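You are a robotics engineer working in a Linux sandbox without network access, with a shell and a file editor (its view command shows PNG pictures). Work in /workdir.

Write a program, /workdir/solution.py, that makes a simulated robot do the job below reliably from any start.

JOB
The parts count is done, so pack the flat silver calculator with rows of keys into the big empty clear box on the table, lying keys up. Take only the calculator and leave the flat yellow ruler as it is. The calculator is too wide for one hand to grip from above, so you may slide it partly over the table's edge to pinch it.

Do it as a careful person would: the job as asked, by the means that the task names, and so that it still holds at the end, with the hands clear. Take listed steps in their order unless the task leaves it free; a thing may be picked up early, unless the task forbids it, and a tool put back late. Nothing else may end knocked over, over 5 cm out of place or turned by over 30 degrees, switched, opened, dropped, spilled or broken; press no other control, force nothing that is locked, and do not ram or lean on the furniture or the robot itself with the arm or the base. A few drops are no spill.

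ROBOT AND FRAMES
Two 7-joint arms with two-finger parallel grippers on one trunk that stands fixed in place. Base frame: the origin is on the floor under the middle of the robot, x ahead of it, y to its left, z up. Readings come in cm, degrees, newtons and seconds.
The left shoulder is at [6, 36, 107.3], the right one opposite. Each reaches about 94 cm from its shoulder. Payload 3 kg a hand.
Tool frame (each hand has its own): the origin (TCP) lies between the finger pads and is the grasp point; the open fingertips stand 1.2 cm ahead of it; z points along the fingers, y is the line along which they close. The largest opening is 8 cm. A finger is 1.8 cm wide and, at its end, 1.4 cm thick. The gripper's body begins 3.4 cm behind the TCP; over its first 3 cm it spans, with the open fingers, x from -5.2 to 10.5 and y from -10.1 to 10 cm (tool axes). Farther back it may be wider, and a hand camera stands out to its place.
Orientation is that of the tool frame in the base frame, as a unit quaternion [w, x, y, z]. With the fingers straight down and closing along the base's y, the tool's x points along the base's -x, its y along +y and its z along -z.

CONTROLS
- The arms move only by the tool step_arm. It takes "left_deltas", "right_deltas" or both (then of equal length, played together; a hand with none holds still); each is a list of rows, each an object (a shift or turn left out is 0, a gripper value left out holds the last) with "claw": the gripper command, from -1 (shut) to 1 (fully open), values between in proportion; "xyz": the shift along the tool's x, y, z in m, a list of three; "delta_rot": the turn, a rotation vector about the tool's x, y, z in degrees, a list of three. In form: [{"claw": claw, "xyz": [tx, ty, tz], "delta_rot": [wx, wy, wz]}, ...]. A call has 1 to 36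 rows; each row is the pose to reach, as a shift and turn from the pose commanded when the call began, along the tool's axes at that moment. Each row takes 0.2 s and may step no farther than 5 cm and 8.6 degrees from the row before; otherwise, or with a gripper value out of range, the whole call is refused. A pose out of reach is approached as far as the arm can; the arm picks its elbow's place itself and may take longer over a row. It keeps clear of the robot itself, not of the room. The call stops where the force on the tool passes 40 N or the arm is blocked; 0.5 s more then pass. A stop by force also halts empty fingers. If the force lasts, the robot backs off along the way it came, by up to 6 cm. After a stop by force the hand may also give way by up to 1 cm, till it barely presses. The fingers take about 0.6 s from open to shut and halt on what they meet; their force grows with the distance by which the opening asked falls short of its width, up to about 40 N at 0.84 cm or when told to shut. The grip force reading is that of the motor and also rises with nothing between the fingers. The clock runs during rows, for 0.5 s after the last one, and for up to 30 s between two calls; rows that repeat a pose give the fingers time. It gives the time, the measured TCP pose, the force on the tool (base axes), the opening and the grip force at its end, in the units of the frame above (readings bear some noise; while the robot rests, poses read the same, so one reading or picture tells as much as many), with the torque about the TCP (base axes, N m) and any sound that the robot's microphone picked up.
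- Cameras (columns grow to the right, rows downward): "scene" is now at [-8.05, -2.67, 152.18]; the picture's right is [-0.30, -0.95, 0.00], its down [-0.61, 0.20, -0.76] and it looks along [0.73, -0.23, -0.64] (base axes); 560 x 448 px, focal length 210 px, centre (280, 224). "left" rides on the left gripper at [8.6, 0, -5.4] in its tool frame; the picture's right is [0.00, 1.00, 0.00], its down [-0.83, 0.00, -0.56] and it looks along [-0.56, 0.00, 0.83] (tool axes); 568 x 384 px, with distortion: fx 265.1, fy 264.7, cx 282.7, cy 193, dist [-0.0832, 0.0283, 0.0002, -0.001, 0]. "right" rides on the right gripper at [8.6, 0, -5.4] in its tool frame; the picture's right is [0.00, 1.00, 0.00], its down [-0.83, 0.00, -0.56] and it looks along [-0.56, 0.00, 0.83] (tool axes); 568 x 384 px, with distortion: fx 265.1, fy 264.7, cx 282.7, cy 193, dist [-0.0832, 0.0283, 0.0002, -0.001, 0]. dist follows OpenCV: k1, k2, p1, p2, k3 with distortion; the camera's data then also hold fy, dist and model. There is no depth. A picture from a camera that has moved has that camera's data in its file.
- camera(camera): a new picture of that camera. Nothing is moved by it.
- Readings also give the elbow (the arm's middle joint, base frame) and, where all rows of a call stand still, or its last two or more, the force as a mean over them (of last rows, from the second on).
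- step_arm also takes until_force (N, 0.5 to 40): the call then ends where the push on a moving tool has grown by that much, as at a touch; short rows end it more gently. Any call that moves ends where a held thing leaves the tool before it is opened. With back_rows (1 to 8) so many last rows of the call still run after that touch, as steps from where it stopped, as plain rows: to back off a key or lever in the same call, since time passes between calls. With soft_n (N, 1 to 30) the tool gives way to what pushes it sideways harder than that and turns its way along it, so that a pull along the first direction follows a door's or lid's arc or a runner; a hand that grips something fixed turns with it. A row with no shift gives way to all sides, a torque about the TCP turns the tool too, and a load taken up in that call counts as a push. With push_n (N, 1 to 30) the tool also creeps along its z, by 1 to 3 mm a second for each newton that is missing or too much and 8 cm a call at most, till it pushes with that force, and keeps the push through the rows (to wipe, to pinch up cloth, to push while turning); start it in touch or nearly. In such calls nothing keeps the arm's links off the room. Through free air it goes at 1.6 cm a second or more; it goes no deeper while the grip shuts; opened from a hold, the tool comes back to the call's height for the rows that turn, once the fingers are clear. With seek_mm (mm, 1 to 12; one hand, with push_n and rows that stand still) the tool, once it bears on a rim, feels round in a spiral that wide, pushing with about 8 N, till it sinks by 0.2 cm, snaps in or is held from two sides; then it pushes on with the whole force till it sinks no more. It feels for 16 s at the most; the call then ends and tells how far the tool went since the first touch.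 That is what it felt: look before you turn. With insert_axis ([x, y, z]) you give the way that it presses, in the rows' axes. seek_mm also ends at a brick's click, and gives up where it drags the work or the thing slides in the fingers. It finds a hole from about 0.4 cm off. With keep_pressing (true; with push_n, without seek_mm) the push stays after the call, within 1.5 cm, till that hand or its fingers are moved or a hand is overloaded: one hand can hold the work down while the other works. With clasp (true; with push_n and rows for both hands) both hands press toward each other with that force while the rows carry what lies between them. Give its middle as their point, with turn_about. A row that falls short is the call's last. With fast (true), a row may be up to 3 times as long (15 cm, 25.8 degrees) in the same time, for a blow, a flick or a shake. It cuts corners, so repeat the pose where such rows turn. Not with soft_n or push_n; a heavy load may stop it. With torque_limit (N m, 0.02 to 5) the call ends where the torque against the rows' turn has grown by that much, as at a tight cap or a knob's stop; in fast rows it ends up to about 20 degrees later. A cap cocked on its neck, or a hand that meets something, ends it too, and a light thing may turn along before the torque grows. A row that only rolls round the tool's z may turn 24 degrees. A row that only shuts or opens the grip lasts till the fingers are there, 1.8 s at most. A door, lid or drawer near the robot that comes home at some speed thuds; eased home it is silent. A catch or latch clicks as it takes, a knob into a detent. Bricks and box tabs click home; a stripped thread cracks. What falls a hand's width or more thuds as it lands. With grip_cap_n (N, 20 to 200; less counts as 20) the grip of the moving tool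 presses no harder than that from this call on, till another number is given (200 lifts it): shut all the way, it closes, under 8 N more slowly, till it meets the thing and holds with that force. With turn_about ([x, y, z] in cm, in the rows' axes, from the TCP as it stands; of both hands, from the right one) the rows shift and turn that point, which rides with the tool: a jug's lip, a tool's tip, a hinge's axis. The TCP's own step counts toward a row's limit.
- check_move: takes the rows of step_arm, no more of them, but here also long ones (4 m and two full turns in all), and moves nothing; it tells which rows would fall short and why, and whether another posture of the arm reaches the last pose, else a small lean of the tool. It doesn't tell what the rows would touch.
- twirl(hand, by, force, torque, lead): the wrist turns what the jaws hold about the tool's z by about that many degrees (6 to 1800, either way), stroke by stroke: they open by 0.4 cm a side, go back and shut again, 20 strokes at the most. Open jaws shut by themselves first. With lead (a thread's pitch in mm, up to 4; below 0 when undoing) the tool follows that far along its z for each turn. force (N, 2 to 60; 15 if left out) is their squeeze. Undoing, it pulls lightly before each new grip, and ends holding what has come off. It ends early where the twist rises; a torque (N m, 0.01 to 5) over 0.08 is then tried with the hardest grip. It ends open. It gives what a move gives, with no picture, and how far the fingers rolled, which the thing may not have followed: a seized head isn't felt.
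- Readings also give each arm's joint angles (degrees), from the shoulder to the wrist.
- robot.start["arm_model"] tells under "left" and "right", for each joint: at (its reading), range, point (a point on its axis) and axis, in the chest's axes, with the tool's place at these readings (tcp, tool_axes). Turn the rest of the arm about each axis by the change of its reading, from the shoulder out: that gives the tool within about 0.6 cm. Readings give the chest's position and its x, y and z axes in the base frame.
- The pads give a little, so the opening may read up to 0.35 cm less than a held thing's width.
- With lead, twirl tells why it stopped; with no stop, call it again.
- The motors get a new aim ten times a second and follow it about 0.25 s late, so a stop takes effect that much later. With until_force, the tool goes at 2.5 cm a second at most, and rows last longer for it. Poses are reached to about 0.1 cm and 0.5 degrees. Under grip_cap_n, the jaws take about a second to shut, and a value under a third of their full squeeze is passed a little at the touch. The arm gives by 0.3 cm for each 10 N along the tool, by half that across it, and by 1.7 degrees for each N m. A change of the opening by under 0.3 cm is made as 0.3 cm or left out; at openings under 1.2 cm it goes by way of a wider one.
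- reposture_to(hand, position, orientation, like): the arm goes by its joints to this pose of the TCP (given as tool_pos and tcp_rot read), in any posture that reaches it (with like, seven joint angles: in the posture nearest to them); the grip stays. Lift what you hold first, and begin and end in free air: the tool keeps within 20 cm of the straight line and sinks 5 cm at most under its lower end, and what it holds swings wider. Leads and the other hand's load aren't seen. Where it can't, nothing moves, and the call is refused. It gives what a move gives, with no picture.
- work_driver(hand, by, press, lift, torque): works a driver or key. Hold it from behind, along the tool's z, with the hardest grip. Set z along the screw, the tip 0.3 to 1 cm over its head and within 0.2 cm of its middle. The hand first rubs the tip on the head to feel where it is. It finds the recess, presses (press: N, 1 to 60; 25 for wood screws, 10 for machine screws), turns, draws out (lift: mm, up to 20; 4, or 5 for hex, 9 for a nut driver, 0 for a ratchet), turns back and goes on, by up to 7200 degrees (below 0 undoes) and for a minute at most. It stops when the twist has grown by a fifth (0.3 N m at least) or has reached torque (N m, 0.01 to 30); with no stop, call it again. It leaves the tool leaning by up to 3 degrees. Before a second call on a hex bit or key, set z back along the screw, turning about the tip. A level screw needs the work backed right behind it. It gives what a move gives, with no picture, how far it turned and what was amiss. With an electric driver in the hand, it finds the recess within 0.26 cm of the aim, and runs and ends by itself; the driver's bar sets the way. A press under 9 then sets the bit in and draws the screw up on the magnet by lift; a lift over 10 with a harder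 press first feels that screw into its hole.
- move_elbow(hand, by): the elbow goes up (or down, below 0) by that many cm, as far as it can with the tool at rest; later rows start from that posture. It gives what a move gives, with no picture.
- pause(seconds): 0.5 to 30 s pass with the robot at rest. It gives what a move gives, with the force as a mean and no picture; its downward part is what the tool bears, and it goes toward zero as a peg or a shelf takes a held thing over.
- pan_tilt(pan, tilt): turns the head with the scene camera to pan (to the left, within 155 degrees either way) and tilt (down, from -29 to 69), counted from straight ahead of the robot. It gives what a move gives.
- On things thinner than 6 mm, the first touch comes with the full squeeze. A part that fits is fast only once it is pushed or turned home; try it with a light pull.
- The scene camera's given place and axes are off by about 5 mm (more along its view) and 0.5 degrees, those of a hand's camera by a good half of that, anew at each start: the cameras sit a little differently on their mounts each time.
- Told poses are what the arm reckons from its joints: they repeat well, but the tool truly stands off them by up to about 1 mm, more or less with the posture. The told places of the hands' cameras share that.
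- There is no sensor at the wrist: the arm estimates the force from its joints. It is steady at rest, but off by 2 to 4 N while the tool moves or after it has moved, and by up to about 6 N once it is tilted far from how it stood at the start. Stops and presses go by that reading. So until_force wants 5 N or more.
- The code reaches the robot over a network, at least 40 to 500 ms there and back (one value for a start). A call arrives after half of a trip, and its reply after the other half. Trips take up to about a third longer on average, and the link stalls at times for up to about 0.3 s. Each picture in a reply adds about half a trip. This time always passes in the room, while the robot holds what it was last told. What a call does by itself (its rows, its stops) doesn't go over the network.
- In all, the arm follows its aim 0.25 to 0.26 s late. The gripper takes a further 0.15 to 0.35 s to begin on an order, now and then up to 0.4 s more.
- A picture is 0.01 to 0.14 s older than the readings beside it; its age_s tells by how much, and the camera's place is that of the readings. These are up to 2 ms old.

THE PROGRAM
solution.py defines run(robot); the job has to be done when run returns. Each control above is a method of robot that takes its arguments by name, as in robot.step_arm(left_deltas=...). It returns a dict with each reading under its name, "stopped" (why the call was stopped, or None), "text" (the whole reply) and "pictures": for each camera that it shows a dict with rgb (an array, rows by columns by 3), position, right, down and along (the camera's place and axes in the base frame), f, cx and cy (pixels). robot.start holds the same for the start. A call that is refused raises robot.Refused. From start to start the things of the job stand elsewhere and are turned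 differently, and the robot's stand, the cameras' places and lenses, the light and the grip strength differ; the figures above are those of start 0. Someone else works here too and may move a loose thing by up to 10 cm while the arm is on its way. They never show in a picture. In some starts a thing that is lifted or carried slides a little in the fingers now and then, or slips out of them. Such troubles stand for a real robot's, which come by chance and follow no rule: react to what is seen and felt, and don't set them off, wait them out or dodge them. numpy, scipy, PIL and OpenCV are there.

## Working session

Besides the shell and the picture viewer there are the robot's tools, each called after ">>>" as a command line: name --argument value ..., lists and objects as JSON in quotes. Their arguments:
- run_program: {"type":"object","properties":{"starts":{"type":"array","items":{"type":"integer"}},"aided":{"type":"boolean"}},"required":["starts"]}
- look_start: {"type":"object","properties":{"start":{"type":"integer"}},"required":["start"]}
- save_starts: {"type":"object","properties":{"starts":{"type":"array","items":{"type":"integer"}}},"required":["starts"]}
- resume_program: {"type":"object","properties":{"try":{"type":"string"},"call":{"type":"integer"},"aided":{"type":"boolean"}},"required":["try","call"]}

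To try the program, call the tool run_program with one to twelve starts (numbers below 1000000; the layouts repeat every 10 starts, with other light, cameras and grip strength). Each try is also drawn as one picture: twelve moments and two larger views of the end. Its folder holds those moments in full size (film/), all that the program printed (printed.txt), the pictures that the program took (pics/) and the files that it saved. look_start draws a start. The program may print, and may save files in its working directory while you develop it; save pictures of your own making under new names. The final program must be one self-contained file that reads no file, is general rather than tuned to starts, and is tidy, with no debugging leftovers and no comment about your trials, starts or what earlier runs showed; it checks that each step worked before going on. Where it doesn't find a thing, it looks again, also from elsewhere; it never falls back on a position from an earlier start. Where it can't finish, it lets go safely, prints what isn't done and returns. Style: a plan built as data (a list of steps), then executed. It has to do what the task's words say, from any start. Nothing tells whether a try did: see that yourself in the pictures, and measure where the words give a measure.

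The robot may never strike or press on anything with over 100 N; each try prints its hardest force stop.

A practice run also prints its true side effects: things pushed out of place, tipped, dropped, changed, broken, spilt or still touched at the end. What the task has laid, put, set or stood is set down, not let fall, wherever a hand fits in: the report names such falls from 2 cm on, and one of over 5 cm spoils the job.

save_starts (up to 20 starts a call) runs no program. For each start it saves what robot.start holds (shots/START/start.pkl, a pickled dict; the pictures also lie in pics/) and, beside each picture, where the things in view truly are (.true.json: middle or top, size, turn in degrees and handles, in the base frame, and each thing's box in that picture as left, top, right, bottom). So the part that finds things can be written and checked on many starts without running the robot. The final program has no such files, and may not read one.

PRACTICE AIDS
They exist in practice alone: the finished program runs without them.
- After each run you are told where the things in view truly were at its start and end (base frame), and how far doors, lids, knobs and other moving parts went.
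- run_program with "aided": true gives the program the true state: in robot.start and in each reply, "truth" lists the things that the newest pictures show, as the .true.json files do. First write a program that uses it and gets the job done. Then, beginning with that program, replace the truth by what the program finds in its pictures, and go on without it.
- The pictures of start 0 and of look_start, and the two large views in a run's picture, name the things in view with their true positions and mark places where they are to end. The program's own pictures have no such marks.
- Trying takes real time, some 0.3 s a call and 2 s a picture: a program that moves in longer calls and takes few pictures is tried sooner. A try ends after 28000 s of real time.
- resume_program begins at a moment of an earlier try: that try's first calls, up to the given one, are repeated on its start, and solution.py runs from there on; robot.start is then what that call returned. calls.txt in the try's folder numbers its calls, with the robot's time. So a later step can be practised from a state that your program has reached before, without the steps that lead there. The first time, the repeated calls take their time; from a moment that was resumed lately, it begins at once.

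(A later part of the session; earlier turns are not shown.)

View /tmp/end.png

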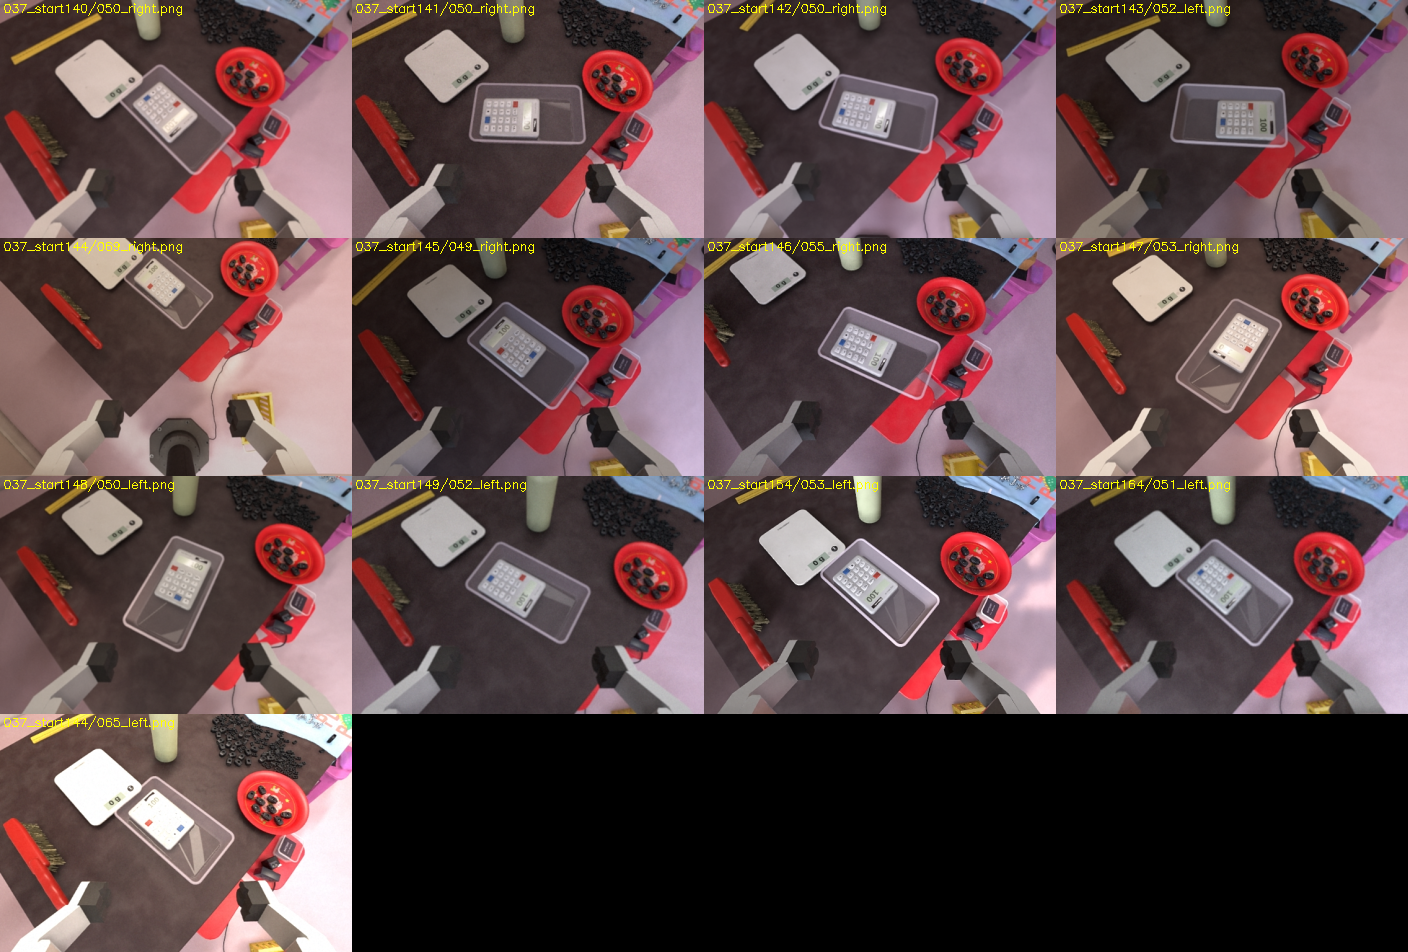

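```bash
cd /workdir && cmp solution.py dev/final.py && echo same && wc -l solution.py && ls runs | tail -3 && grep -nE "open\(|pickle|imwrite|truth|np\.load|np\.save|start [0-9]|TODO|debug" solution.py; sed -n 1,330p solution.py
```

```text
same
1238 solution.py
037_start149
037_start154
037_start164
"""Pack the calculator into the clear box, keys up.

Two fingertips slide the calculator partly over the table's edge. A hand then
pinches the free end, stands the far end on the box's floor and lets the near
end down on its lower finger. Lengths are in cm and angles in degrees, in the
robot's base frame.
"""
from dataclasses import dataclass, replace
from itertools import product

import cv2
import numpy as np
from scipy.ndimage import binary_propagation, gaussian_filter1d
from scipy.optimize import minimize
from scipy.spatial.transform import Rotation

# The things of the job.
TABLE_Z = 75.0
LENGTH, WIDTH, THICK = 14.5, 10.0, 1.6
SLOPE = 0.058                       # the calculator thickens toward its display
BOX_INNER = np.array([11.7, 6.2])   # half sizes: the hollow,
BOX_LIP = np.array([12.5, 7.0])     # the middle of the rim,
BOX_OUTER = np.array([12.9, 7.4])   # and its outside
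BOX_FLOOR, BOX_RIM = 0.4, 5.5       # above the table

# The hand, in its tool frame.
TIP = 1.2                           # fingertips ahead of the TCP
PALM = 3.4                          # body behind the TCP
WIDE_OPEN = 8.0
FINGER = ((-0.25, 1.5), (1.8, 1.5), (3.0, -2.0), (3.0, -PALM), (-0.25, -PALM))  # y from its pad, z
HAND_CAMERA_AT = np.array([8.6, 0.0, -5.4])
HAND_CAMERA_AXES = np.array([[0, 1, 0], [-0.829, 0, -0.559], [-0.559, 0, 0.829]]).T

# How the job is done.
OVERHANG = 5.1                      # of the calculator over the table's edge
BITE = 2.9                          # from its free end to the TCP
PRESS_SPOTS = (5.6, 4.0, 2.2)       # from its middle to the fingers that slide it, the best first
PRESS_FORCE = 24.0                  # N; enough for it to turn with the fingers
PRESS_OPENING = 7.0
PINCH_OPENING = 6.0
CARRY_HEIGHT = 11.0                 # of the calculator's lowest edge over the table
FREE_AIR = 21.0                     # of the TCP over the work: from here on the arms may swing
PROBE_GAP = 2.5                     # from the box's far wall to where the floor is first felt for
ATTEMPTS = 6

UP = np.array([0.0, 0.0, 1.0])
ACROSS = np.array([0.0, 1.0, 0.0])
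SIDE = {"left": 1, "right": -1}


# ---------------------------------------------------------------- geometry

def unit(heading):
    return np.array([np.cos(np.radians(heading)), np.sin(np.radians(heading)), 0.0])


def wrap(angle):
    return (angle + 180) % 360 - 180


def spin(axis, angle):
    """Rotation matrix about a unit axis."""
    x, y, z = axis
    k = np.array([[0, -z, y], [z, 0, -x], [-y, x, 0]])
    return np.eye(3) + np.sin(np.radians(angle)) * k + (1 - np.cos(np.radians(angle))) * k @ k


def rotvec(matrix):
    return Rotation.from_matrix(matrix).as_rotvec(degrees=True)


def at_height(point, z):
    return np.array([point[0], point[1], z])


def frame(origin=(0, 0, 0), axes=np.eye(3)):
    matrix = np.eye(4)
    matrix[:3, :3], matrix[:3, 3] = axes, origin
    return matrix


def carried(pose, points):
    """Points given in a frame, as seen from outside it."""
    return np.asarray(points, float) @ pose[:3, :3].T + pose[:3, 3]


def raised(pose, height):
    return frame(height * UP) @ pose


def between(first, last, share):
    turn = Rotation.from_rotvec(share * rotvec(first[:3, :3].T @ last[:3, :3]), degrees=True)
    return frame(first[:3, 3] + share * (last - first)[:3, 3], first[:3, :3] @ turn.as_matrix())


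def apart(first, last):
    """The distance and the angle between two poses."""
    return (np.linalg.norm(last[:3, 3] - first[:3, 3]),
            np.linalg.norm(rotvec(first[:3, :3].T @ last[:3, :3])))


def subdivide(poses, cm, degrees):
    """Poses after the first one, evenly spaced along the way through all of them."""
    legs = [max(*np.divide(apart(a, b), (cm, degrees)), 1e-6) for a, b in zip(poses, poses[1:])]
    marks = np.concatenate([[0.0], np.cumsum(legs)])
    path = []
    for mark in np.linspace(0, marks[-1], int(np.ceil(marks[-1])) + 1)[1:]:
        leg = min(np.searchsorted(marks, mark) - 1, len(legs) - 1)
        path.append(between(poses[leg], poses[leg + 1], (mark - marks[leg]) / legs[leg]))
    return path


def fingers_down(point, heading):
    """The hand's camera rides behind the fingers and looks along the heading."""
    return frame(point, spin(UP, heading) @ np.diag([-1.0, 1.0, -1.0]))


def camera_pose(eye, target, heading):
    """The tool pose that aims its camera at a target, the picture's top toward the heading."""
    along = np.subtract(target, eye) / np.linalg.norm(np.subtract(target, eye))
    right = np.cross(along, unit(heading))
    right /= np.linalg.norm(right)
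    axes = np.column_stack([right, np.cross(along, right), along]) @ HAND_CAMERA_AXES.T
    axes = Rotation.from_matrix(axes).as_matrix()
    return frame(eye - axes @ HAND_CAMERA_AT, axes)


def rectangle(half, corner=0.0, step=0.5):
    """Points along the straight parts of a rectangle's sides, and their outward normals."""
    points, normals = [], []
    for axis, sign in product((0, 1), (1, -1)):
        span = half[1 - axis] - corner
        for along in np.linspace(-span, span, int(2 * span / step) + 1):
            point, normal = np.zeros(3), np.zeros(3)
            point[axis], point[1 - axis], normal[axis] = sign * half[axis], along, sign
            points.append(point)
            normals.append(normal)
    return np.array(points), np.array(normals)


@dataclass
class Place:
    """A frame on the table: its origin and the heading of its x axis."""
    x: float
    y: float
    heading: float

    def frame(self):
        return frame((self.x, self.y, TABLE_Z), spin(UP, self.heading))

    def point(self, local):
        return np.asarray(local, float) @ spin(UP, self.heading).T + [self.x, self.y, 0.0]

    def local(self, point):
        return (np.asarray(point, float) - [self.x, self.y, 0.0]) @ spin(UP, self.heading)

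    def moved(self, x, y, heading):
        return replace(self, x=x, y=y, heading=heading)

    def reversed(self):
        """The same oblong, counted from its other end."""
        return replace(self, heading=self.heading + 180)

    def facing(self, heading):
        return self if abs(wrap(self.heading - heading)) <= 90 else self.reversed()

    def near(self, other, within):
        """Within so many cm, and seven degrees for each of them."""
        turn = abs(wrap(self.heading - other.heading))
        return np.hypot(self.x - other.x, self.y - other.y) < within and turn < 7 * within

    def depth(self, points):
        """For the table's corner: how far points lie inside both edges."""
        return self.local(points)[..., :2].min(axis=-1)


@dataclass
class Wedge(Place):
    """The calculator: its frame has the origin under its middle and x along its length."""
    slope: float = SLOPE

    def top(self, x):
        return THICK + self.slope * x

    def reversed(self):
        return Wedge(self.x, self.y, self.heading + 180, -self.slope)


# ------------------------------------------------------------------ vision

GLARE = 238      # brighter than this in every colour, a spot tells nothing
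LIKENESS = 0.46  # the least correlation between the calculator's face and its drawing


class Shot:
    """A picture that can be read at points of the room."""

    def __init__(self, picture):
        self.rgb = picture["rgb"].astype(np.float32)
        self.eye = np.asarray(picture["position"], float)
        self.axes = np.array([picture[name] for name in ("right", "down", "along")], float).T
        self.focal = np.array([picture["f"], picture.get("fy", picture["f"])])
        self.centre = np.array([picture["cx"], picture["cy"]])
        self.lens = picture.get("dist", np.zeros(5))
        self.clear = np.ones(self.rgb.shape[:2], np.float32)

    def hide(self, corners):
        """Leave out what lies behind a convex body."""
        cv2.fillConvexPoly(self.clear, cv2.convexHull(self.pixels(corners).astype(np.int32)), 0.0)

    def pixels(self, points):
        rays = (points - self.eye) @ self.axes
        depth = np.maximum(rays[..., 2], 1e-3)
        x, y = rays[..., 0] / depth, rays[..., 1] / depth
        r2 = np.minimum(x * x + y * y, 4.0)
        k1, k2, p1, p2, k3 = self.lens
        gain = 1 + r2 * (k1 + r2 * (k2 + r2 * k3))
        bent = np.stack([x * gain + 2 * p1 * x * y + p2 * (r2 + 2 * x * x),
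                         y * gain + 2 * p2 * x * y + p1 * (r2 + 2 * y * y)], axis=-1)
        return np.clip(bent * self.focal + self.centre, -1e4, 1e4).astype(np.float32)

    def read(self, points):
        """Colours at a two-dimensional array of points, and which of them are in view."""
        pixels = self.pixels(points)
        colours = cv2.remap(self.rgb, pixels, None, cv2.INTER_LINEAR)
        return colours, cv2.remap(self.clear, pixels, None, cv2.INTER_LINEAR) > 0.99


def grid(place, radius, z, cell):
    """A square of points at height z, its rows counted along the place's x, its columns along y."""
    ticks = np.arange(-radius, radius + cell / 2, cell)
    x, y = np.meshgrid(ticks, ticks, indexing="ij")
    return place.point(np.stack([x, y, np.full_like(x, z)], axis=-1))


def change(profile, step):
    """How steeply the colour changes along each profile."""
    return np.linalg.norm(gaussian_filter1d(profile, 0.15 / step, axis=1, order=1), axis=2) / step


def ridge(profile, step):
    """How far each sample stands out as a narrow bright line."""
    return -gaussian_filter1d(profile.mean(axis=2), 0.3 / step, axis=1, order=2) / step ** 2


def fit_outline(shot, outline, guess, response, spans, step=0.04):
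    """Move an outline, given as a function of three numbers, onto the picture's edges.

    Returns the numbers and, for each point of the outline, whether it was in
    view and whether it lies on an edge.
    """
    guess = np.array(guess, float)
    for span in spans:
        points, normals = outline(*guess)
        offsets = np.arange(-span - 0.6, span + 0.6, step)
        colours, visible = shot.read(points[:, None] + offsets[:, None] * normals[:, None])
        near = np.abs(offsets) <= span
        strength = response(colours, step)[:, near]
        seen = visible.all(axis=1)
        if seen.sum() < 12:
            return guess, seen, np.zeros_like(seen)
        shift, peak = offsets[near][strength.argmax(axis=1)], strength.max(axis=1)
        trust = seen * np.clip(peak / max(np.median(peak[seen]), 1e-6), 0, 1) ** 2
        nudged = np.array([outline(*(guess + 0.01 * way))[0] for way in np.eye(3)])
        slopes = (((nudged - points) * normals).sum(axis=2).T / 0.01).clip(-3, 3)
        move = np.zeros(3)
        for scale in (span, span / 2, 0.3, 0.3):
            weight = trust / (1 + ((shift - slopes @ move) / scale) ** 2) ** 2
            normal = slopes.T @ (weight[:, None] * slopes) + np.diag([0.05, 0.05, 0.001])
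            move = np.linalg.solve(normal, slopes.T @ (weight * shift))
        guess += move
    return guess, seen, (trust > 0.1) & (np.abs(shift - slopes @ move) < 0.3)


def calculator_face(cell, border):
    """A drawing of the calculator from above, its display toward the last rows."""
    fine = 0.025
    halves = [(round((size / 2 + border) / cell) + 0.5) * cell for size in (LENGTH, WIDTH)]
    along, across = np.meshgrid(*[np.arange(fine / 2 - half, half, fine) for half in halves], indexing="ij")
    body = (0, 0, LENGTH, WIDTH, (185, 185, 188))
    display = (4.28, 0, 1.9, 7.6, (160, 175, 150))
    solar_cell = (6.28, -2.15, 0.75, 3.3, (40, 35, 40))
    coloured = {(0, 0): (160, 55, 45), (4, 2): (60, 95, 165)}
    keys = [(1.22 - 1.69 * row, 3.17 - 2.11 * column, 1.25, 1.65,
             coloured.get((row, column), (200, 200, 203))) for row, column in product(range(5), range(4))]
    face = np.full(along.shape + (3,), 65, np.float32)
    for x, y, length, width, colour in (body, display, solar_cell, *keys):
        face[(np.abs(along - x) < length / 2) & (np.abs(across - y) < width / 2)] = colour
    return cv2.resize(face, None, fx=fine / cell, fy=fine / cell, interpolation=cv2.INTER_AREA)


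def pattern(image, visible, cell):
    """A picture's key-sized patches, without lettering and shading; colour counts more than brightness."""
    image = np.log(cv2.morphologyEx(image, cv2.MORPH_CLOSE, np.ones((3, 3), np.uint8)) + 20)
    image -= 0.5 * image.mean(axis=2, keepdims=True)
    weight = visible.astype(np.float32)

    def blurred(size):
        total = cv2.GaussianBlur(image * weight[..., None], (0, 0), size / cell)
        return total[visible] / cv2.GaussianBlur(weight, (0, 0), size / cell)[visible, None]

    return (blurred(0.2) - blurred(1.2)).ravel()


def fit_calculator(shot, guess, base=TABLE_Z, likeness=LIKENESS, cell=0.2):
    """Refine the calculator's place by the pattern of its face; None if the picture doesn't bear it out."""
    drawing = calculator_face(cell, -0.5)
    ticks = [(np.arange(count) - count // 2) * cell * np.sign(guess.slope) for count in drawing.shape[:2]]
    x, y = np.meshgrid(*ticks, indexing="ij")
    face = np.stack([x, y, base + guess.top(x)], axis=-1)

    def mismatch(numbers):
        view, visible = shot.read(guess.moved(*numbers).point(face))
        visible &= view.min(axis=2) < GLARE
        if visible.mean() < 0.25:
            return 0.0
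        return -np.corrcoef(pattern(view, visible, cell), pattern(drawing, visible, cell))[0, 1]

    shifts = np.linspace(-1.4, 1.4, 5)
    nearby = np.array([guess.x, guess.y, guess.heading]) + list(product(shifts, shifts, (-4, 4)))
    simplex = min(nearby, key=mismatch) + [(0, 0, 0), (0.4, 0, 0), (0, 0.4, 0), (0, 0, 4)]
    best = minimize(mismatch, simplex[0], method="Nelder-Mead",
                    options={"initial_simplex": simplex, "xatol": 0.02, "fatol": 1e-3})
    return guess.moved(*best.x) if -best.fun > likeness else None


def find_calculator(shot, around, radius, base=TABLE_Z, cell=0.25):
    """Search for the calculator, keys up; the fainter the match, the better its face has to fit."""
    framed, inner = calculator_face(cell, 0.75), calculator_face(cell, -0.5)
    inset = (np.array(framed.shape[:2]) - inner.shape[:2]) // 2
```

```bash
cd /workdir && sed -n 330,760p solution.py
```

```text
    inset = (np.array(framed.shape[:2]) - inner.shape[:2]) // 2
    best, guess = 0.0, None
    for heading in range(0, 180, 5):
        points = grid(Place(around.x, around.y, heading), radius + 8, base + THICK, cell)
        view, _ = shot.read(points)
        for half_turn, order in ((0, 1), (180, -1)):
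            whole, face = (cv2.matchTemplate(view, part[::order, ::order].copy(), cv2.TM_CCOEFF_NORMED)
                           for part in (framed, inner))
            face = face[inset[0]:-inset[0], inset[1]:-inset[1]]
            score = 0.25 * whole + 0.75 * np.minimum(whole, face)
            row, column = np.unravel_index(score.argmax(), score.shape)
            if score[row, column] > best:
                middle = points[row + framed.shape[0] // 2, column + framed.shape[1] // 2]
                best, guess = score[row, column], Wedge(middle[0], middle[1], heading + half_turn)
    return fit_calculator(shot, guess, base, max(LIKENESS, 1.2 - best)) if guess else None


RIM_LINE, RIM_WAYS = rectangle(BOX_LIP, corner=1.8)
RIM_Z = TABLE_Z + BOX_RIM - 0.1
RIM_SPANS = (1.0, 0.6, 0.4)


def rim_outline(x, y, heading):
    return Place(x, y, heading).point(RIM_LINE + RIM_Z * UP), RIM_WAYS @ spin(UP, heading).T


def fit_box(shot, guess):
    """Refine the box's place by its rim; None if the picture doesn't bear it out."""
    found, seen, good = fit_outline(shot, rim_outline, (guess.x, guess.y, guess.heading), ridge, RIM_SPANS)
    on_ends, on_sides = (good[RIM_WAYS[:, axis] != 0].sum() for axis in (0, 1))
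    if on_ends < 8 or on_sides < 20 or good.sum() < 0.55 * seen.sum():
        return None
    return Place(*found)


def fit_box_sides(shot, guess):
    """The same from close by, where only the long sides are sure to stand out as bright lines."""
    found, _, _ = fit_outline(shot, rim_outline, (guess.x, guess.y, guess.heading), ridge, RIM_SPANS)
    points, normals = rim_outline(*found)
    offsets = np.array([-1.2, -0.4, -0.2, 0, 0.2, 0.4, 1.2])
    colours, visible = shot.read(points[:, None] + offsets[:, None] * normals[:, None])
    light, seen = np.log(colours.mean(axis=2) + 10), visible.all(axis=1) & (RIM_WAYS[:, 1] != 0)
    line, ground = light[:, 1:-1].max(axis=1), light[:, [0, -1]].max(axis=1)
    shown = seen & (line > ground + 0.15)
    if shown.sum() < 14:
        return None
    dark_ground = seen & (ground < np.median(line[shown]) - 0.2)
    return Place(*found) if shown.sum() > 0.75 * (shown | dark_ground).sum() else None


def find_box(shot, around, radius, cell=0.25):
    """Search for four thin bright lines that have the size of the box's rim."""
    half = np.round(BOX_LIP / cell).astype(int)
    best, guess = 0.0, None
    for heading in range(0, 180, 3):
        points = grid(Place(around.x, around.y, heading), radius + 13, RIM_Z, cell)
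        view, visible = shot.read(points)
        light = cv2.GaussianBlur(np.log(view.mean(axis=2) + 10), (0, 0), 0.8)
        sides = []
        for axis in (0, 1):
            beside = np.maximum(np.roll(light, 4, axis), np.roll(light, -4, axis))
            line = np.clip((light - beside) / 0.1, 0, 1) * visible
            wide, long = [3, 3], [1, 1]
            wide[axis], long[axis] = 1, 2 * (half[1 - axis] - 5) + 1
            line = cv2.blur(cv2.dilate(line, np.ones(wide[::-1], np.uint8)), tuple(long))
            sides += [np.roll(line, sign * half[axis], axis) for sign in (1, -1)]
        score = 0.75 * np.mean(sides, axis=0) + 0.25 * np.min(sides, axis=0)
        score = score[half[0]:-half[0], half[0]:-half[0]]
        row, column = np.unravel_index(score.argmax(), score.shape)
        if score[row, column] > best:
            middle = points[row + half[0], column + half[0]]
            best, guess = score[row, column], Place(middle[0], middle[1], heading)
    return fit_box(shot, guess) if best > 0.55 else None


def table_colour(shot, calculator):
    """The colour of the bare top: the darker part of what lies round the calculator."""
    colours, visible = shot.read(grid(calculator, 16, TABLE_Z, 0.5))
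    colours = colours[visible]
    light = colours.mean(axis=1)
    return np.median(colours[light <= np.percentile(light, 45)], axis=0)


def looks_bare(colours, colour):
    ratio = np.log((cv2.blur(colours, (3, 3)) + 8) / (colour + 8))
    light = ratio.mean(axis=2)
    return (np.abs(light) < 0.42) & (np.abs(ratio - light[..., None]).max(axis=2) < 0.12)


def fit_table(shot, guess, spans=(1.0, 0.6, 0.4)):
    """Refine the table's corner by its two edges; None if the picture doesn't bear it out."""
    along = np.arange(2.0, 60.0, 0.5)[:, None]
    edges = np.vstack([along * [1, 0, 0], along * [0, 1, 0]]) + TABLE_Z * UP
    ways = np.repeat([[0.0, -1, 0], [-1, 0, 0]], len(along), axis=0)

    def outline(x, y, heading):
        return Place(x, y, heading).point(edges), ways @ spin(UP, heading).T

    found, seen, good = fit_outline(shot, outline, (guess.x, guess.y, guess.heading), change, spans)
    seen, good = seen.reshape(2, -1).sum(axis=1), good.reshape(2, -1).sum(axis=1)
    return Place(*found) if (good >= np.maximum(25, 0.5 * seen)).all() else None


def find_table(shot, calculator, cell=0.5):
    """The corner nearest the robot: the top fills the first quadrant of the frame found."""
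    colour = table_colour(shot, calculator)
    radius, ahead = 50, 15
    behind = int((radius - ahead - 1) / cell)
    best, guess = 0.0, None
    for heading in np.arange(-80.0, -9.0, 1.0):
        middle = Place(calculator.x, calculator.y, heading).point((ahead, ahead, 0))
        points = grid(Place(middle[0], middle[1], heading), radius, TABLE_Z, cell)
        view, visible = shot.read(points)
        bare, light = looks_bare(view, colour), np.log(view + 10)
        lengths = []
        for axis in (0, 1):
            step = np.linalg.norm(np.roll(light, 1, axis) - np.roll(light, -1, axis), axis=2)
            edge = np.clip((step - 0.1) / 0.4, 0, 1) * (0.4 + 0.6 * np.roll(bare, -2, axis))
            edge *= np.roll(visible, 2, axis) & np.roll(visible, -2, axis) & ~np.roll(bare, 2, axis)
            lengths.append(np.flip(np.flip(edge, 1 - axis).cumsum(axis=1 - axis), 1 - axis))
        score = np.sqrt(lengths).sum(axis=0)[:behind, :behind]
        row, column = np.unravel_index(score.argmax(), score.shape)
        if score[row, column] > best:
            best, guess = score[row, column], Place(*points[row, column, :2], heading)
    return fit_table(shot, guess) if guess else None


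def find_clutter(shot, calculator, box, table, cell=0.5):
    """Where other things stand on the table: at the height of the calculator, and of the hand's body."""
    points = grid(Place(*table.point((31, 31, 0))[:2], table.heading), 30, TABLE_Z, cell)
    view, visible = shot.read(points)

    def on_ray(height):
        return points + (shot.eye - points) * height / (shot.eye[2] - TABLE_Z)

    def shows(place, half, top):
        return np.any([(np.abs(place.local(on_ray(height))[..., :2]) <= np.add(half, 1.0)).all(axis=2)
                       for height in (0, top / 2, top)], axis=0)

    colour = table_colour(shot, calculator)
    taken = ~looks_bare(view, colour) & (view.max(axis=2) > colour.max()) & visible
    taken = cv2.morphologyEx(taken.astype(np.uint8), cv2.MORPH_OPEN, np.ones((3, 3), np.uint8)) > 0
    taken &= ~shows(box, BOX_OUTER, BOX_RIM)
    beside = taken & ~shows(calculator, (LENGTH / 2, WIDTH / 2), THICK)
    vivid = np.ptp(np.log(view + 10), axis=2) > 0.7
    reaching_over = binary_propagation(beside, mask=beside | (taken & vivid))
    low = np.vstack([on_ray(3.0)[beside], box.point(rectangle(BOX_OUTER)[0])])
    return low, on_ray(7.0)[reaching_over]


# -------------------------------------------------------------------- arms

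MAX_ROWS = 36


class Trouble(Exception):
    """A step did not come out as it should."""


class Chain:
    """An arm's kinematics, to tell ahead which postures do the job."""
    STRETCHED = 30.0         # the elbow's reading at full reach
    ARM, HAND = 81.0, 21.0   # the most from shoulder to wrist, and from there to the TCP
    TRUNK = 26.5, 81.0       # the wrist has to stay ahead of this x or above this z

    def __init__(self, start, hand):
        model = start["arm_model"][hand]
        chest = frame(start["chest position"], np.array(start["chest axes"]).T)
        self.rest = np.array(model["at"], float)
        self.low, self.high = np.array(model["range"], float).T
        self.low[3] = self.STRETCHED
        self.points = carried(chest, model["point"])
        self.axes = np.array(model["axis"]) @ chest[:3, :3].T
        self.axes /= np.linalg.norm(self.axes, axis=1, keepdims=True)
        tool_axes = Rotation.from_matrix(np.array(model["tool_axes"]).T).as_matrix()
        self.tool = chest @ frame(model["tcp"], tool_axes)

    def forward(self, joints):
        """The tool's pose, and a point on each joint's axis with its direction."""
        pose, points, axes = np.eye(4), [], []
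        for point, axis, angle in zip(self.points, self.axes, joints - self.rest):
            points.append(carried(pose, point))
            axes.append(pose[:3, :3] @ axis)
            turn = spin(axis, angle)
            pose = pose @ frame(point - turn @ point, turn)
        return pose @ self.tool, np.array(points), np.array(axes)

    def solve(self, pose, joints, easing=0):
        """Joint angles for a pose, near the given ones, or None.

        For `easing` rounds the joints also drift away from their limits.
        """
        for count in range(easing + 15):
            now, points, axes = self.forward(joints)
            turn = np.radians(rotvec(pose[:3, :3] @ now[:3, :3].T))
            error = np.concatenate([(pose - now)[:3, 3] / 30, turn])
            if count >= easing and np.linalg.norm(error) < 3e-3:
                wrist = carried(pose, (0, 0, -self.HAND))
                elbow_up = points[3, 2] > self.points[0, 2] - 5
                off_trunk = wrist[0] > self.TRUNK[0] or wrist[2] > self.TRUNK[1]
                return joints if elbow_up and off_trunk else None
            slopes = np.vstack([np.cross(axes, now[:3, 3] - points).T / 30, axes.T])
            inverse = slopes.T @ np.linalg.inv(slopes @ slopes.T + 1e-3 * np.eye(6))
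            move = inverse @ error
            if count < easing:
                push = np.exp((self.low - joints) / 20) - np.exp((joints - self.high) / 20)
                move += (np.eye(7) - inverse @ slopes) @ push * 0.5
            move /= max(1, np.abs(move).max() / 0.5)
            joints = np.clip(joints + np.degrees(move), self.low, self.high)
        return None

    def room(self, joints):
        """The least angle that any joint has left."""
        return min((joints - self.low).min(), (self.high - joints).min())

    def postures(self, pose):
        """Elbow-up postures for a pose, with the wrist turned in different ways."""
        if np.linalg.norm(carried(pose, (0, 0, -self.HAND)) - self.points[0]) > self.ARM:
            return []
        found = []
        for roll, twist in product((-130, 50), (-100, 0, 100)):
            joints = self.solve(pose, np.array([0, 40, 0, 110, twist, 60, roll], float), easing=20)
            if joints is not None and all(np.abs(joints - other)[4:].max() > 50 for other in found):
                found.append(joints)
        return found

    def trace(self, joints, poses):
        """The least room at the joints along a way that begins in this posture; negative if it fails."""
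        least = self.room(joints)
        for leg in zip([self.forward(joints)[0], *poses], poses):
            for pose in subdivide(leg, 8, 16):
                joints = self.solve(pose, joints)
                if joints is None:
                    return -1.0
                least = min(least, self.room(joints))
        return least


class Rig:
    """The robot's controls, with its latest readings."""

    def __init__(self, robot):
        self.robot, self.state = robot, dict(robot.start)
        self.arms = {hand: Arm(self, hand) for hand in SIDE}

    def call(self, control, **arguments):
        try:
            reply = getattr(self.robot, control)(**arguments)
        except self.robot.Refused as refusal:
            raise Trouble(f"{control} was refused: {refusal}") from refusal
        self.state.update(reply)
        return reply


class Arm:
    """Moves of one arm, given as tool poses in the base frame."""

    def __init__(self, rig, hand):
        self.rig, self.hand = rig, hand
        self.chain = Chain(rig.state, hand)

    def reading(self, name):
        return np.array(self.rig.state[f"{self.hand}_{name}"], float)

    @property
    def pose(self):
        axes = Rotation.from_quat(np.roll(self.reading("tcp_rot"), -1)).as_matrix()
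        return frame(self.reading("tool_pos"), axes)

    @property
    def opening(self):
        return float(self.reading("opening"))

    @property
    def joints(self):
        return self.reading("joint angles")

    def look(self):
        """A new picture from the hand's camera, with the fingers left out."""
        shot = Shot(self.rig.call("camera", camera=self.hand)["pictures"][self.hand])
        for sign in (1, -1):
            finger = [(x, sign * (self.opening / 2 + y), z) for x in (-1.3, 1.3) for y, z in FINGER]
            shot.hide(carried(self.pose, finger))
        return shot

    def rows(self, path, openings=None, origin=None):
        """A path as the argument that step_arm and check_move take."""
        back = np.linalg.inv(self.pose if origin is None else origin)
        rows = [{"xyz": (step[:3, 3] / 100).tolist(), "delta_rot": rotvec(step[:3, :3]).tolist()}
                for step in (back @ pose for pose in path)]
        if openings is not None:
            for row, opening in zip(rows, np.broadcast_to(openings, len(rows))):
                row["claw"] = float(np.clip(2 * opening / WIDE_OPEN - 1, -1, 1))
        return {f"{self.hand}_deltas": rows}

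    def run(self, control, **arguments):
        """A call that has to run to its end."""
        if stopped := self.rig.call(control, **arguments)["stopped"]:
            raise Trouble(f"the {self.hand} arm was stopped ({stopped})")

    def can_follow(self, poses):
        """Whether the robot itself finds a way in reach, from the posture that the arm has now."""
        return "fall short" not in self.rig.call("check_move", **self.rows(poses))["text"]

    def move(self, *poses, opening=None, cm=4.0, degrees=7.0, within=1.5):
        """Go through poses by rows of so many cm and degrees; falling short of the last is trouble."""
        path = subdivide([self.pose, *poses], cm, degrees)
        count = min(MAX_ROWS, int(170 / degrees))
        for first in range(0, len(path), count):
            self.run("step_arm", **self.rows(path[first:first + count], opening))
        distance, angle = apart(self.pose, poses[-1])
        if distance > within or angle > 4 * within:
            raise Trouble(f"the {self.hand} arm fell {distance:.1f} cm and {angle:.0f} degrees short")

    def drag(self, way, force):
        """Bear down and keep pressing along a way.

        The arm gives under the load, so the rows count from the way and not from its readings.
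        """
        path = [self.pose] + [way[0]] * 5 + subdivide(way, 0.8, 3.5)
        for first in range(0, len(path) - 1, MAX_ROWS):
            origin, *leg = path[first:first + MAX_ROWS + 1]
            self.run("step_arm", **self.rows(leg, origin=origin), push_n=force)

    def touch(self, pose, force=6.0):
        """Creep toward a pose; tells whether something was met."""
        path = subdivide([self.pose, pose], 0.3, 2)[:MAX_ROWS]
        return bool(self.rig.call("step_arm", **self.rows(path), until_force=force)["stopped"])

    def set_jaws(self, opening):
        self.rig.call("step_arm", **self.rows([self.pose] * 6, opening))

    def let_go(self):
        if self.opening < PINCH_OPENING - 0.5:
            self.set_jaws(PINCH_OPENING)

    def swing(self, pose, joints=None, then=()):
        """Go to a pose through free air, into the given posture or the handiest for the poses then due."""
        def handiness(posture):
            return min(self.chain.trace(posture, then), 25) - 0.01 * np.abs(posture - self.joints).sum()

        if joints is None:
            joints = max(self.chain.postures(pose), key=handiness, default=self.joints)
        orientation = np.roll(Rotation.from_matrix(pose[:3, :3]).as_quat(), 1)
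        self.run("reposture_to", hand=self.hand, position=pose[:3, 3].tolist(),
                 orientation=orientation.tolist(), like=joints.tolist())

    def rise(self, z):
        if self.pose[2, 3] < z - 1:
            self.move(raised(self.pose, z - self.pose[2, 3]), within=8)

    def park(self):
        aside = fingers_down((42, 48 * SIDE[self.hand], 108), 0)
        if max(apart(self.pose, aside)) > 3:
            self.swing(aside)


# ---------------------------------------------------------------- planning
#
# From the slide on, the calculator's x axis points away from the hand that
# pinches it. A grip is the tool's pose in the calculator's frame. The way into
# the box is laid out in the box's frame: x toward its far wall, z from the table.

RIM_POINTS = np.vstack([rectangle(half)[0] for half in (BOX_INNER, BOX_OUTER)]) + BOX_RIM * UP


def pinch_axes(roll, skew):
    """Fingers level and `skew` off the x axis; roll (1 or -1) tells which finger is on top."""
    along = unit(roll * skew)
    return np.column_stack([np.cross(roll * UP, along), roll * UP, along])


def nominal_grip(calculator, roll, skew):
    """A pinch on the middle of the near end; a skewed hand can't take as deep a bite."""
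    x = BITE - skew / 31 - LENGTH / 2
    axes = spin(ACROSS, -np.degrees(calculator.slope) / 2) @ pinch_axes(roll, skew)
    return frame((x, 0, calculator.top(x) / 2), axes)


def leaning(foot, z, tilt):
    """The calculator's pose with its far lower edge at (foot, 0, z) and its near end raised."""
    return frame((foot, 0, z), spin(ACROSS, tilt)) @ frame((-LENGTH / 2, 0, 0))


def clears_rim(tool, opening, margin=0.6):
    """Whether the hand's body, its camera and its fingers keep off the box's rim."""
    gap = opening / 2
    blocks = [((-3.6, -10.1, -14), (3.6, 10.1, -PALM)), ((-5.2, -2.5, -14), (10.5, 2.5, -PALM)),
              ((-1, gap, -PALM), (1, gap + 2.6, TIP))]
    local = carried(np.linalg.inv(tool), RIM_POINTS)
    local[:, 1] = np.abs(local[:, 1])
    low, high = np.array(blocks).transpose(1, 0, 2)[:, :, None]
    return np.linalg.norm(np.maximum(np.maximum(low - local, local - high), 0), axis=2).min() >= margin


@dataclass
class Lowering:
    """How the calculator goes into the box, as tool poses in the box's frame."""
    lookout: np.ndarray  # over the box, with its rim in view
    probe: np.ndarray    # the far end on the floor, well off the wall
    stand: np.ndarray    # the far end on the floor, by the wall
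    way_down: list       # with open jaws, the near edge on the lower finger
    away: np.ndarray
    roughness: float     # the tilt at which the near edge leaves the finger, and more for a skid

    def landmarks(self):
        return [self.lookout, raised(self.probe, BOX_RIM + 1), raised(self.stand, -0.5),
                self.way_down[3], self.way_down[-3], self.way_down[-2], self.away]


@dataclass
class Style:
    """A way into the box. The less gentle ones need less reach."""
    pitch: float      # of the fingers as they let go
    gap: float = 0.6  # from the far end to the wall as it is set on the floor
    short: float = 0  # of the wall it stays by this much, and may skid that far


STYLES = (Style(60), Style(54, gap=1.2), Style(46, gap=2.0), Style(46, gap=0, short=6))
SKEWS = (0, 15, 25)  # of the fingers against the calculator's length; they too save reach
THIN_END_COST = 5.0  # the thick end is the heavier one, and wedges itself in the jaws


def plan_lowering(grip, style, skew):
    """Stand the far end on the floor by the far wall, then let the near end down.

    The wall keeps the far end from skidding. With the jaws open the near edge
    rests on the lower finger, which sinks as deep as the rim allows and then
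    draws back from under it.
    """
    axes = pinch_axes(np.sign(grip[2, 1]), skew)
```

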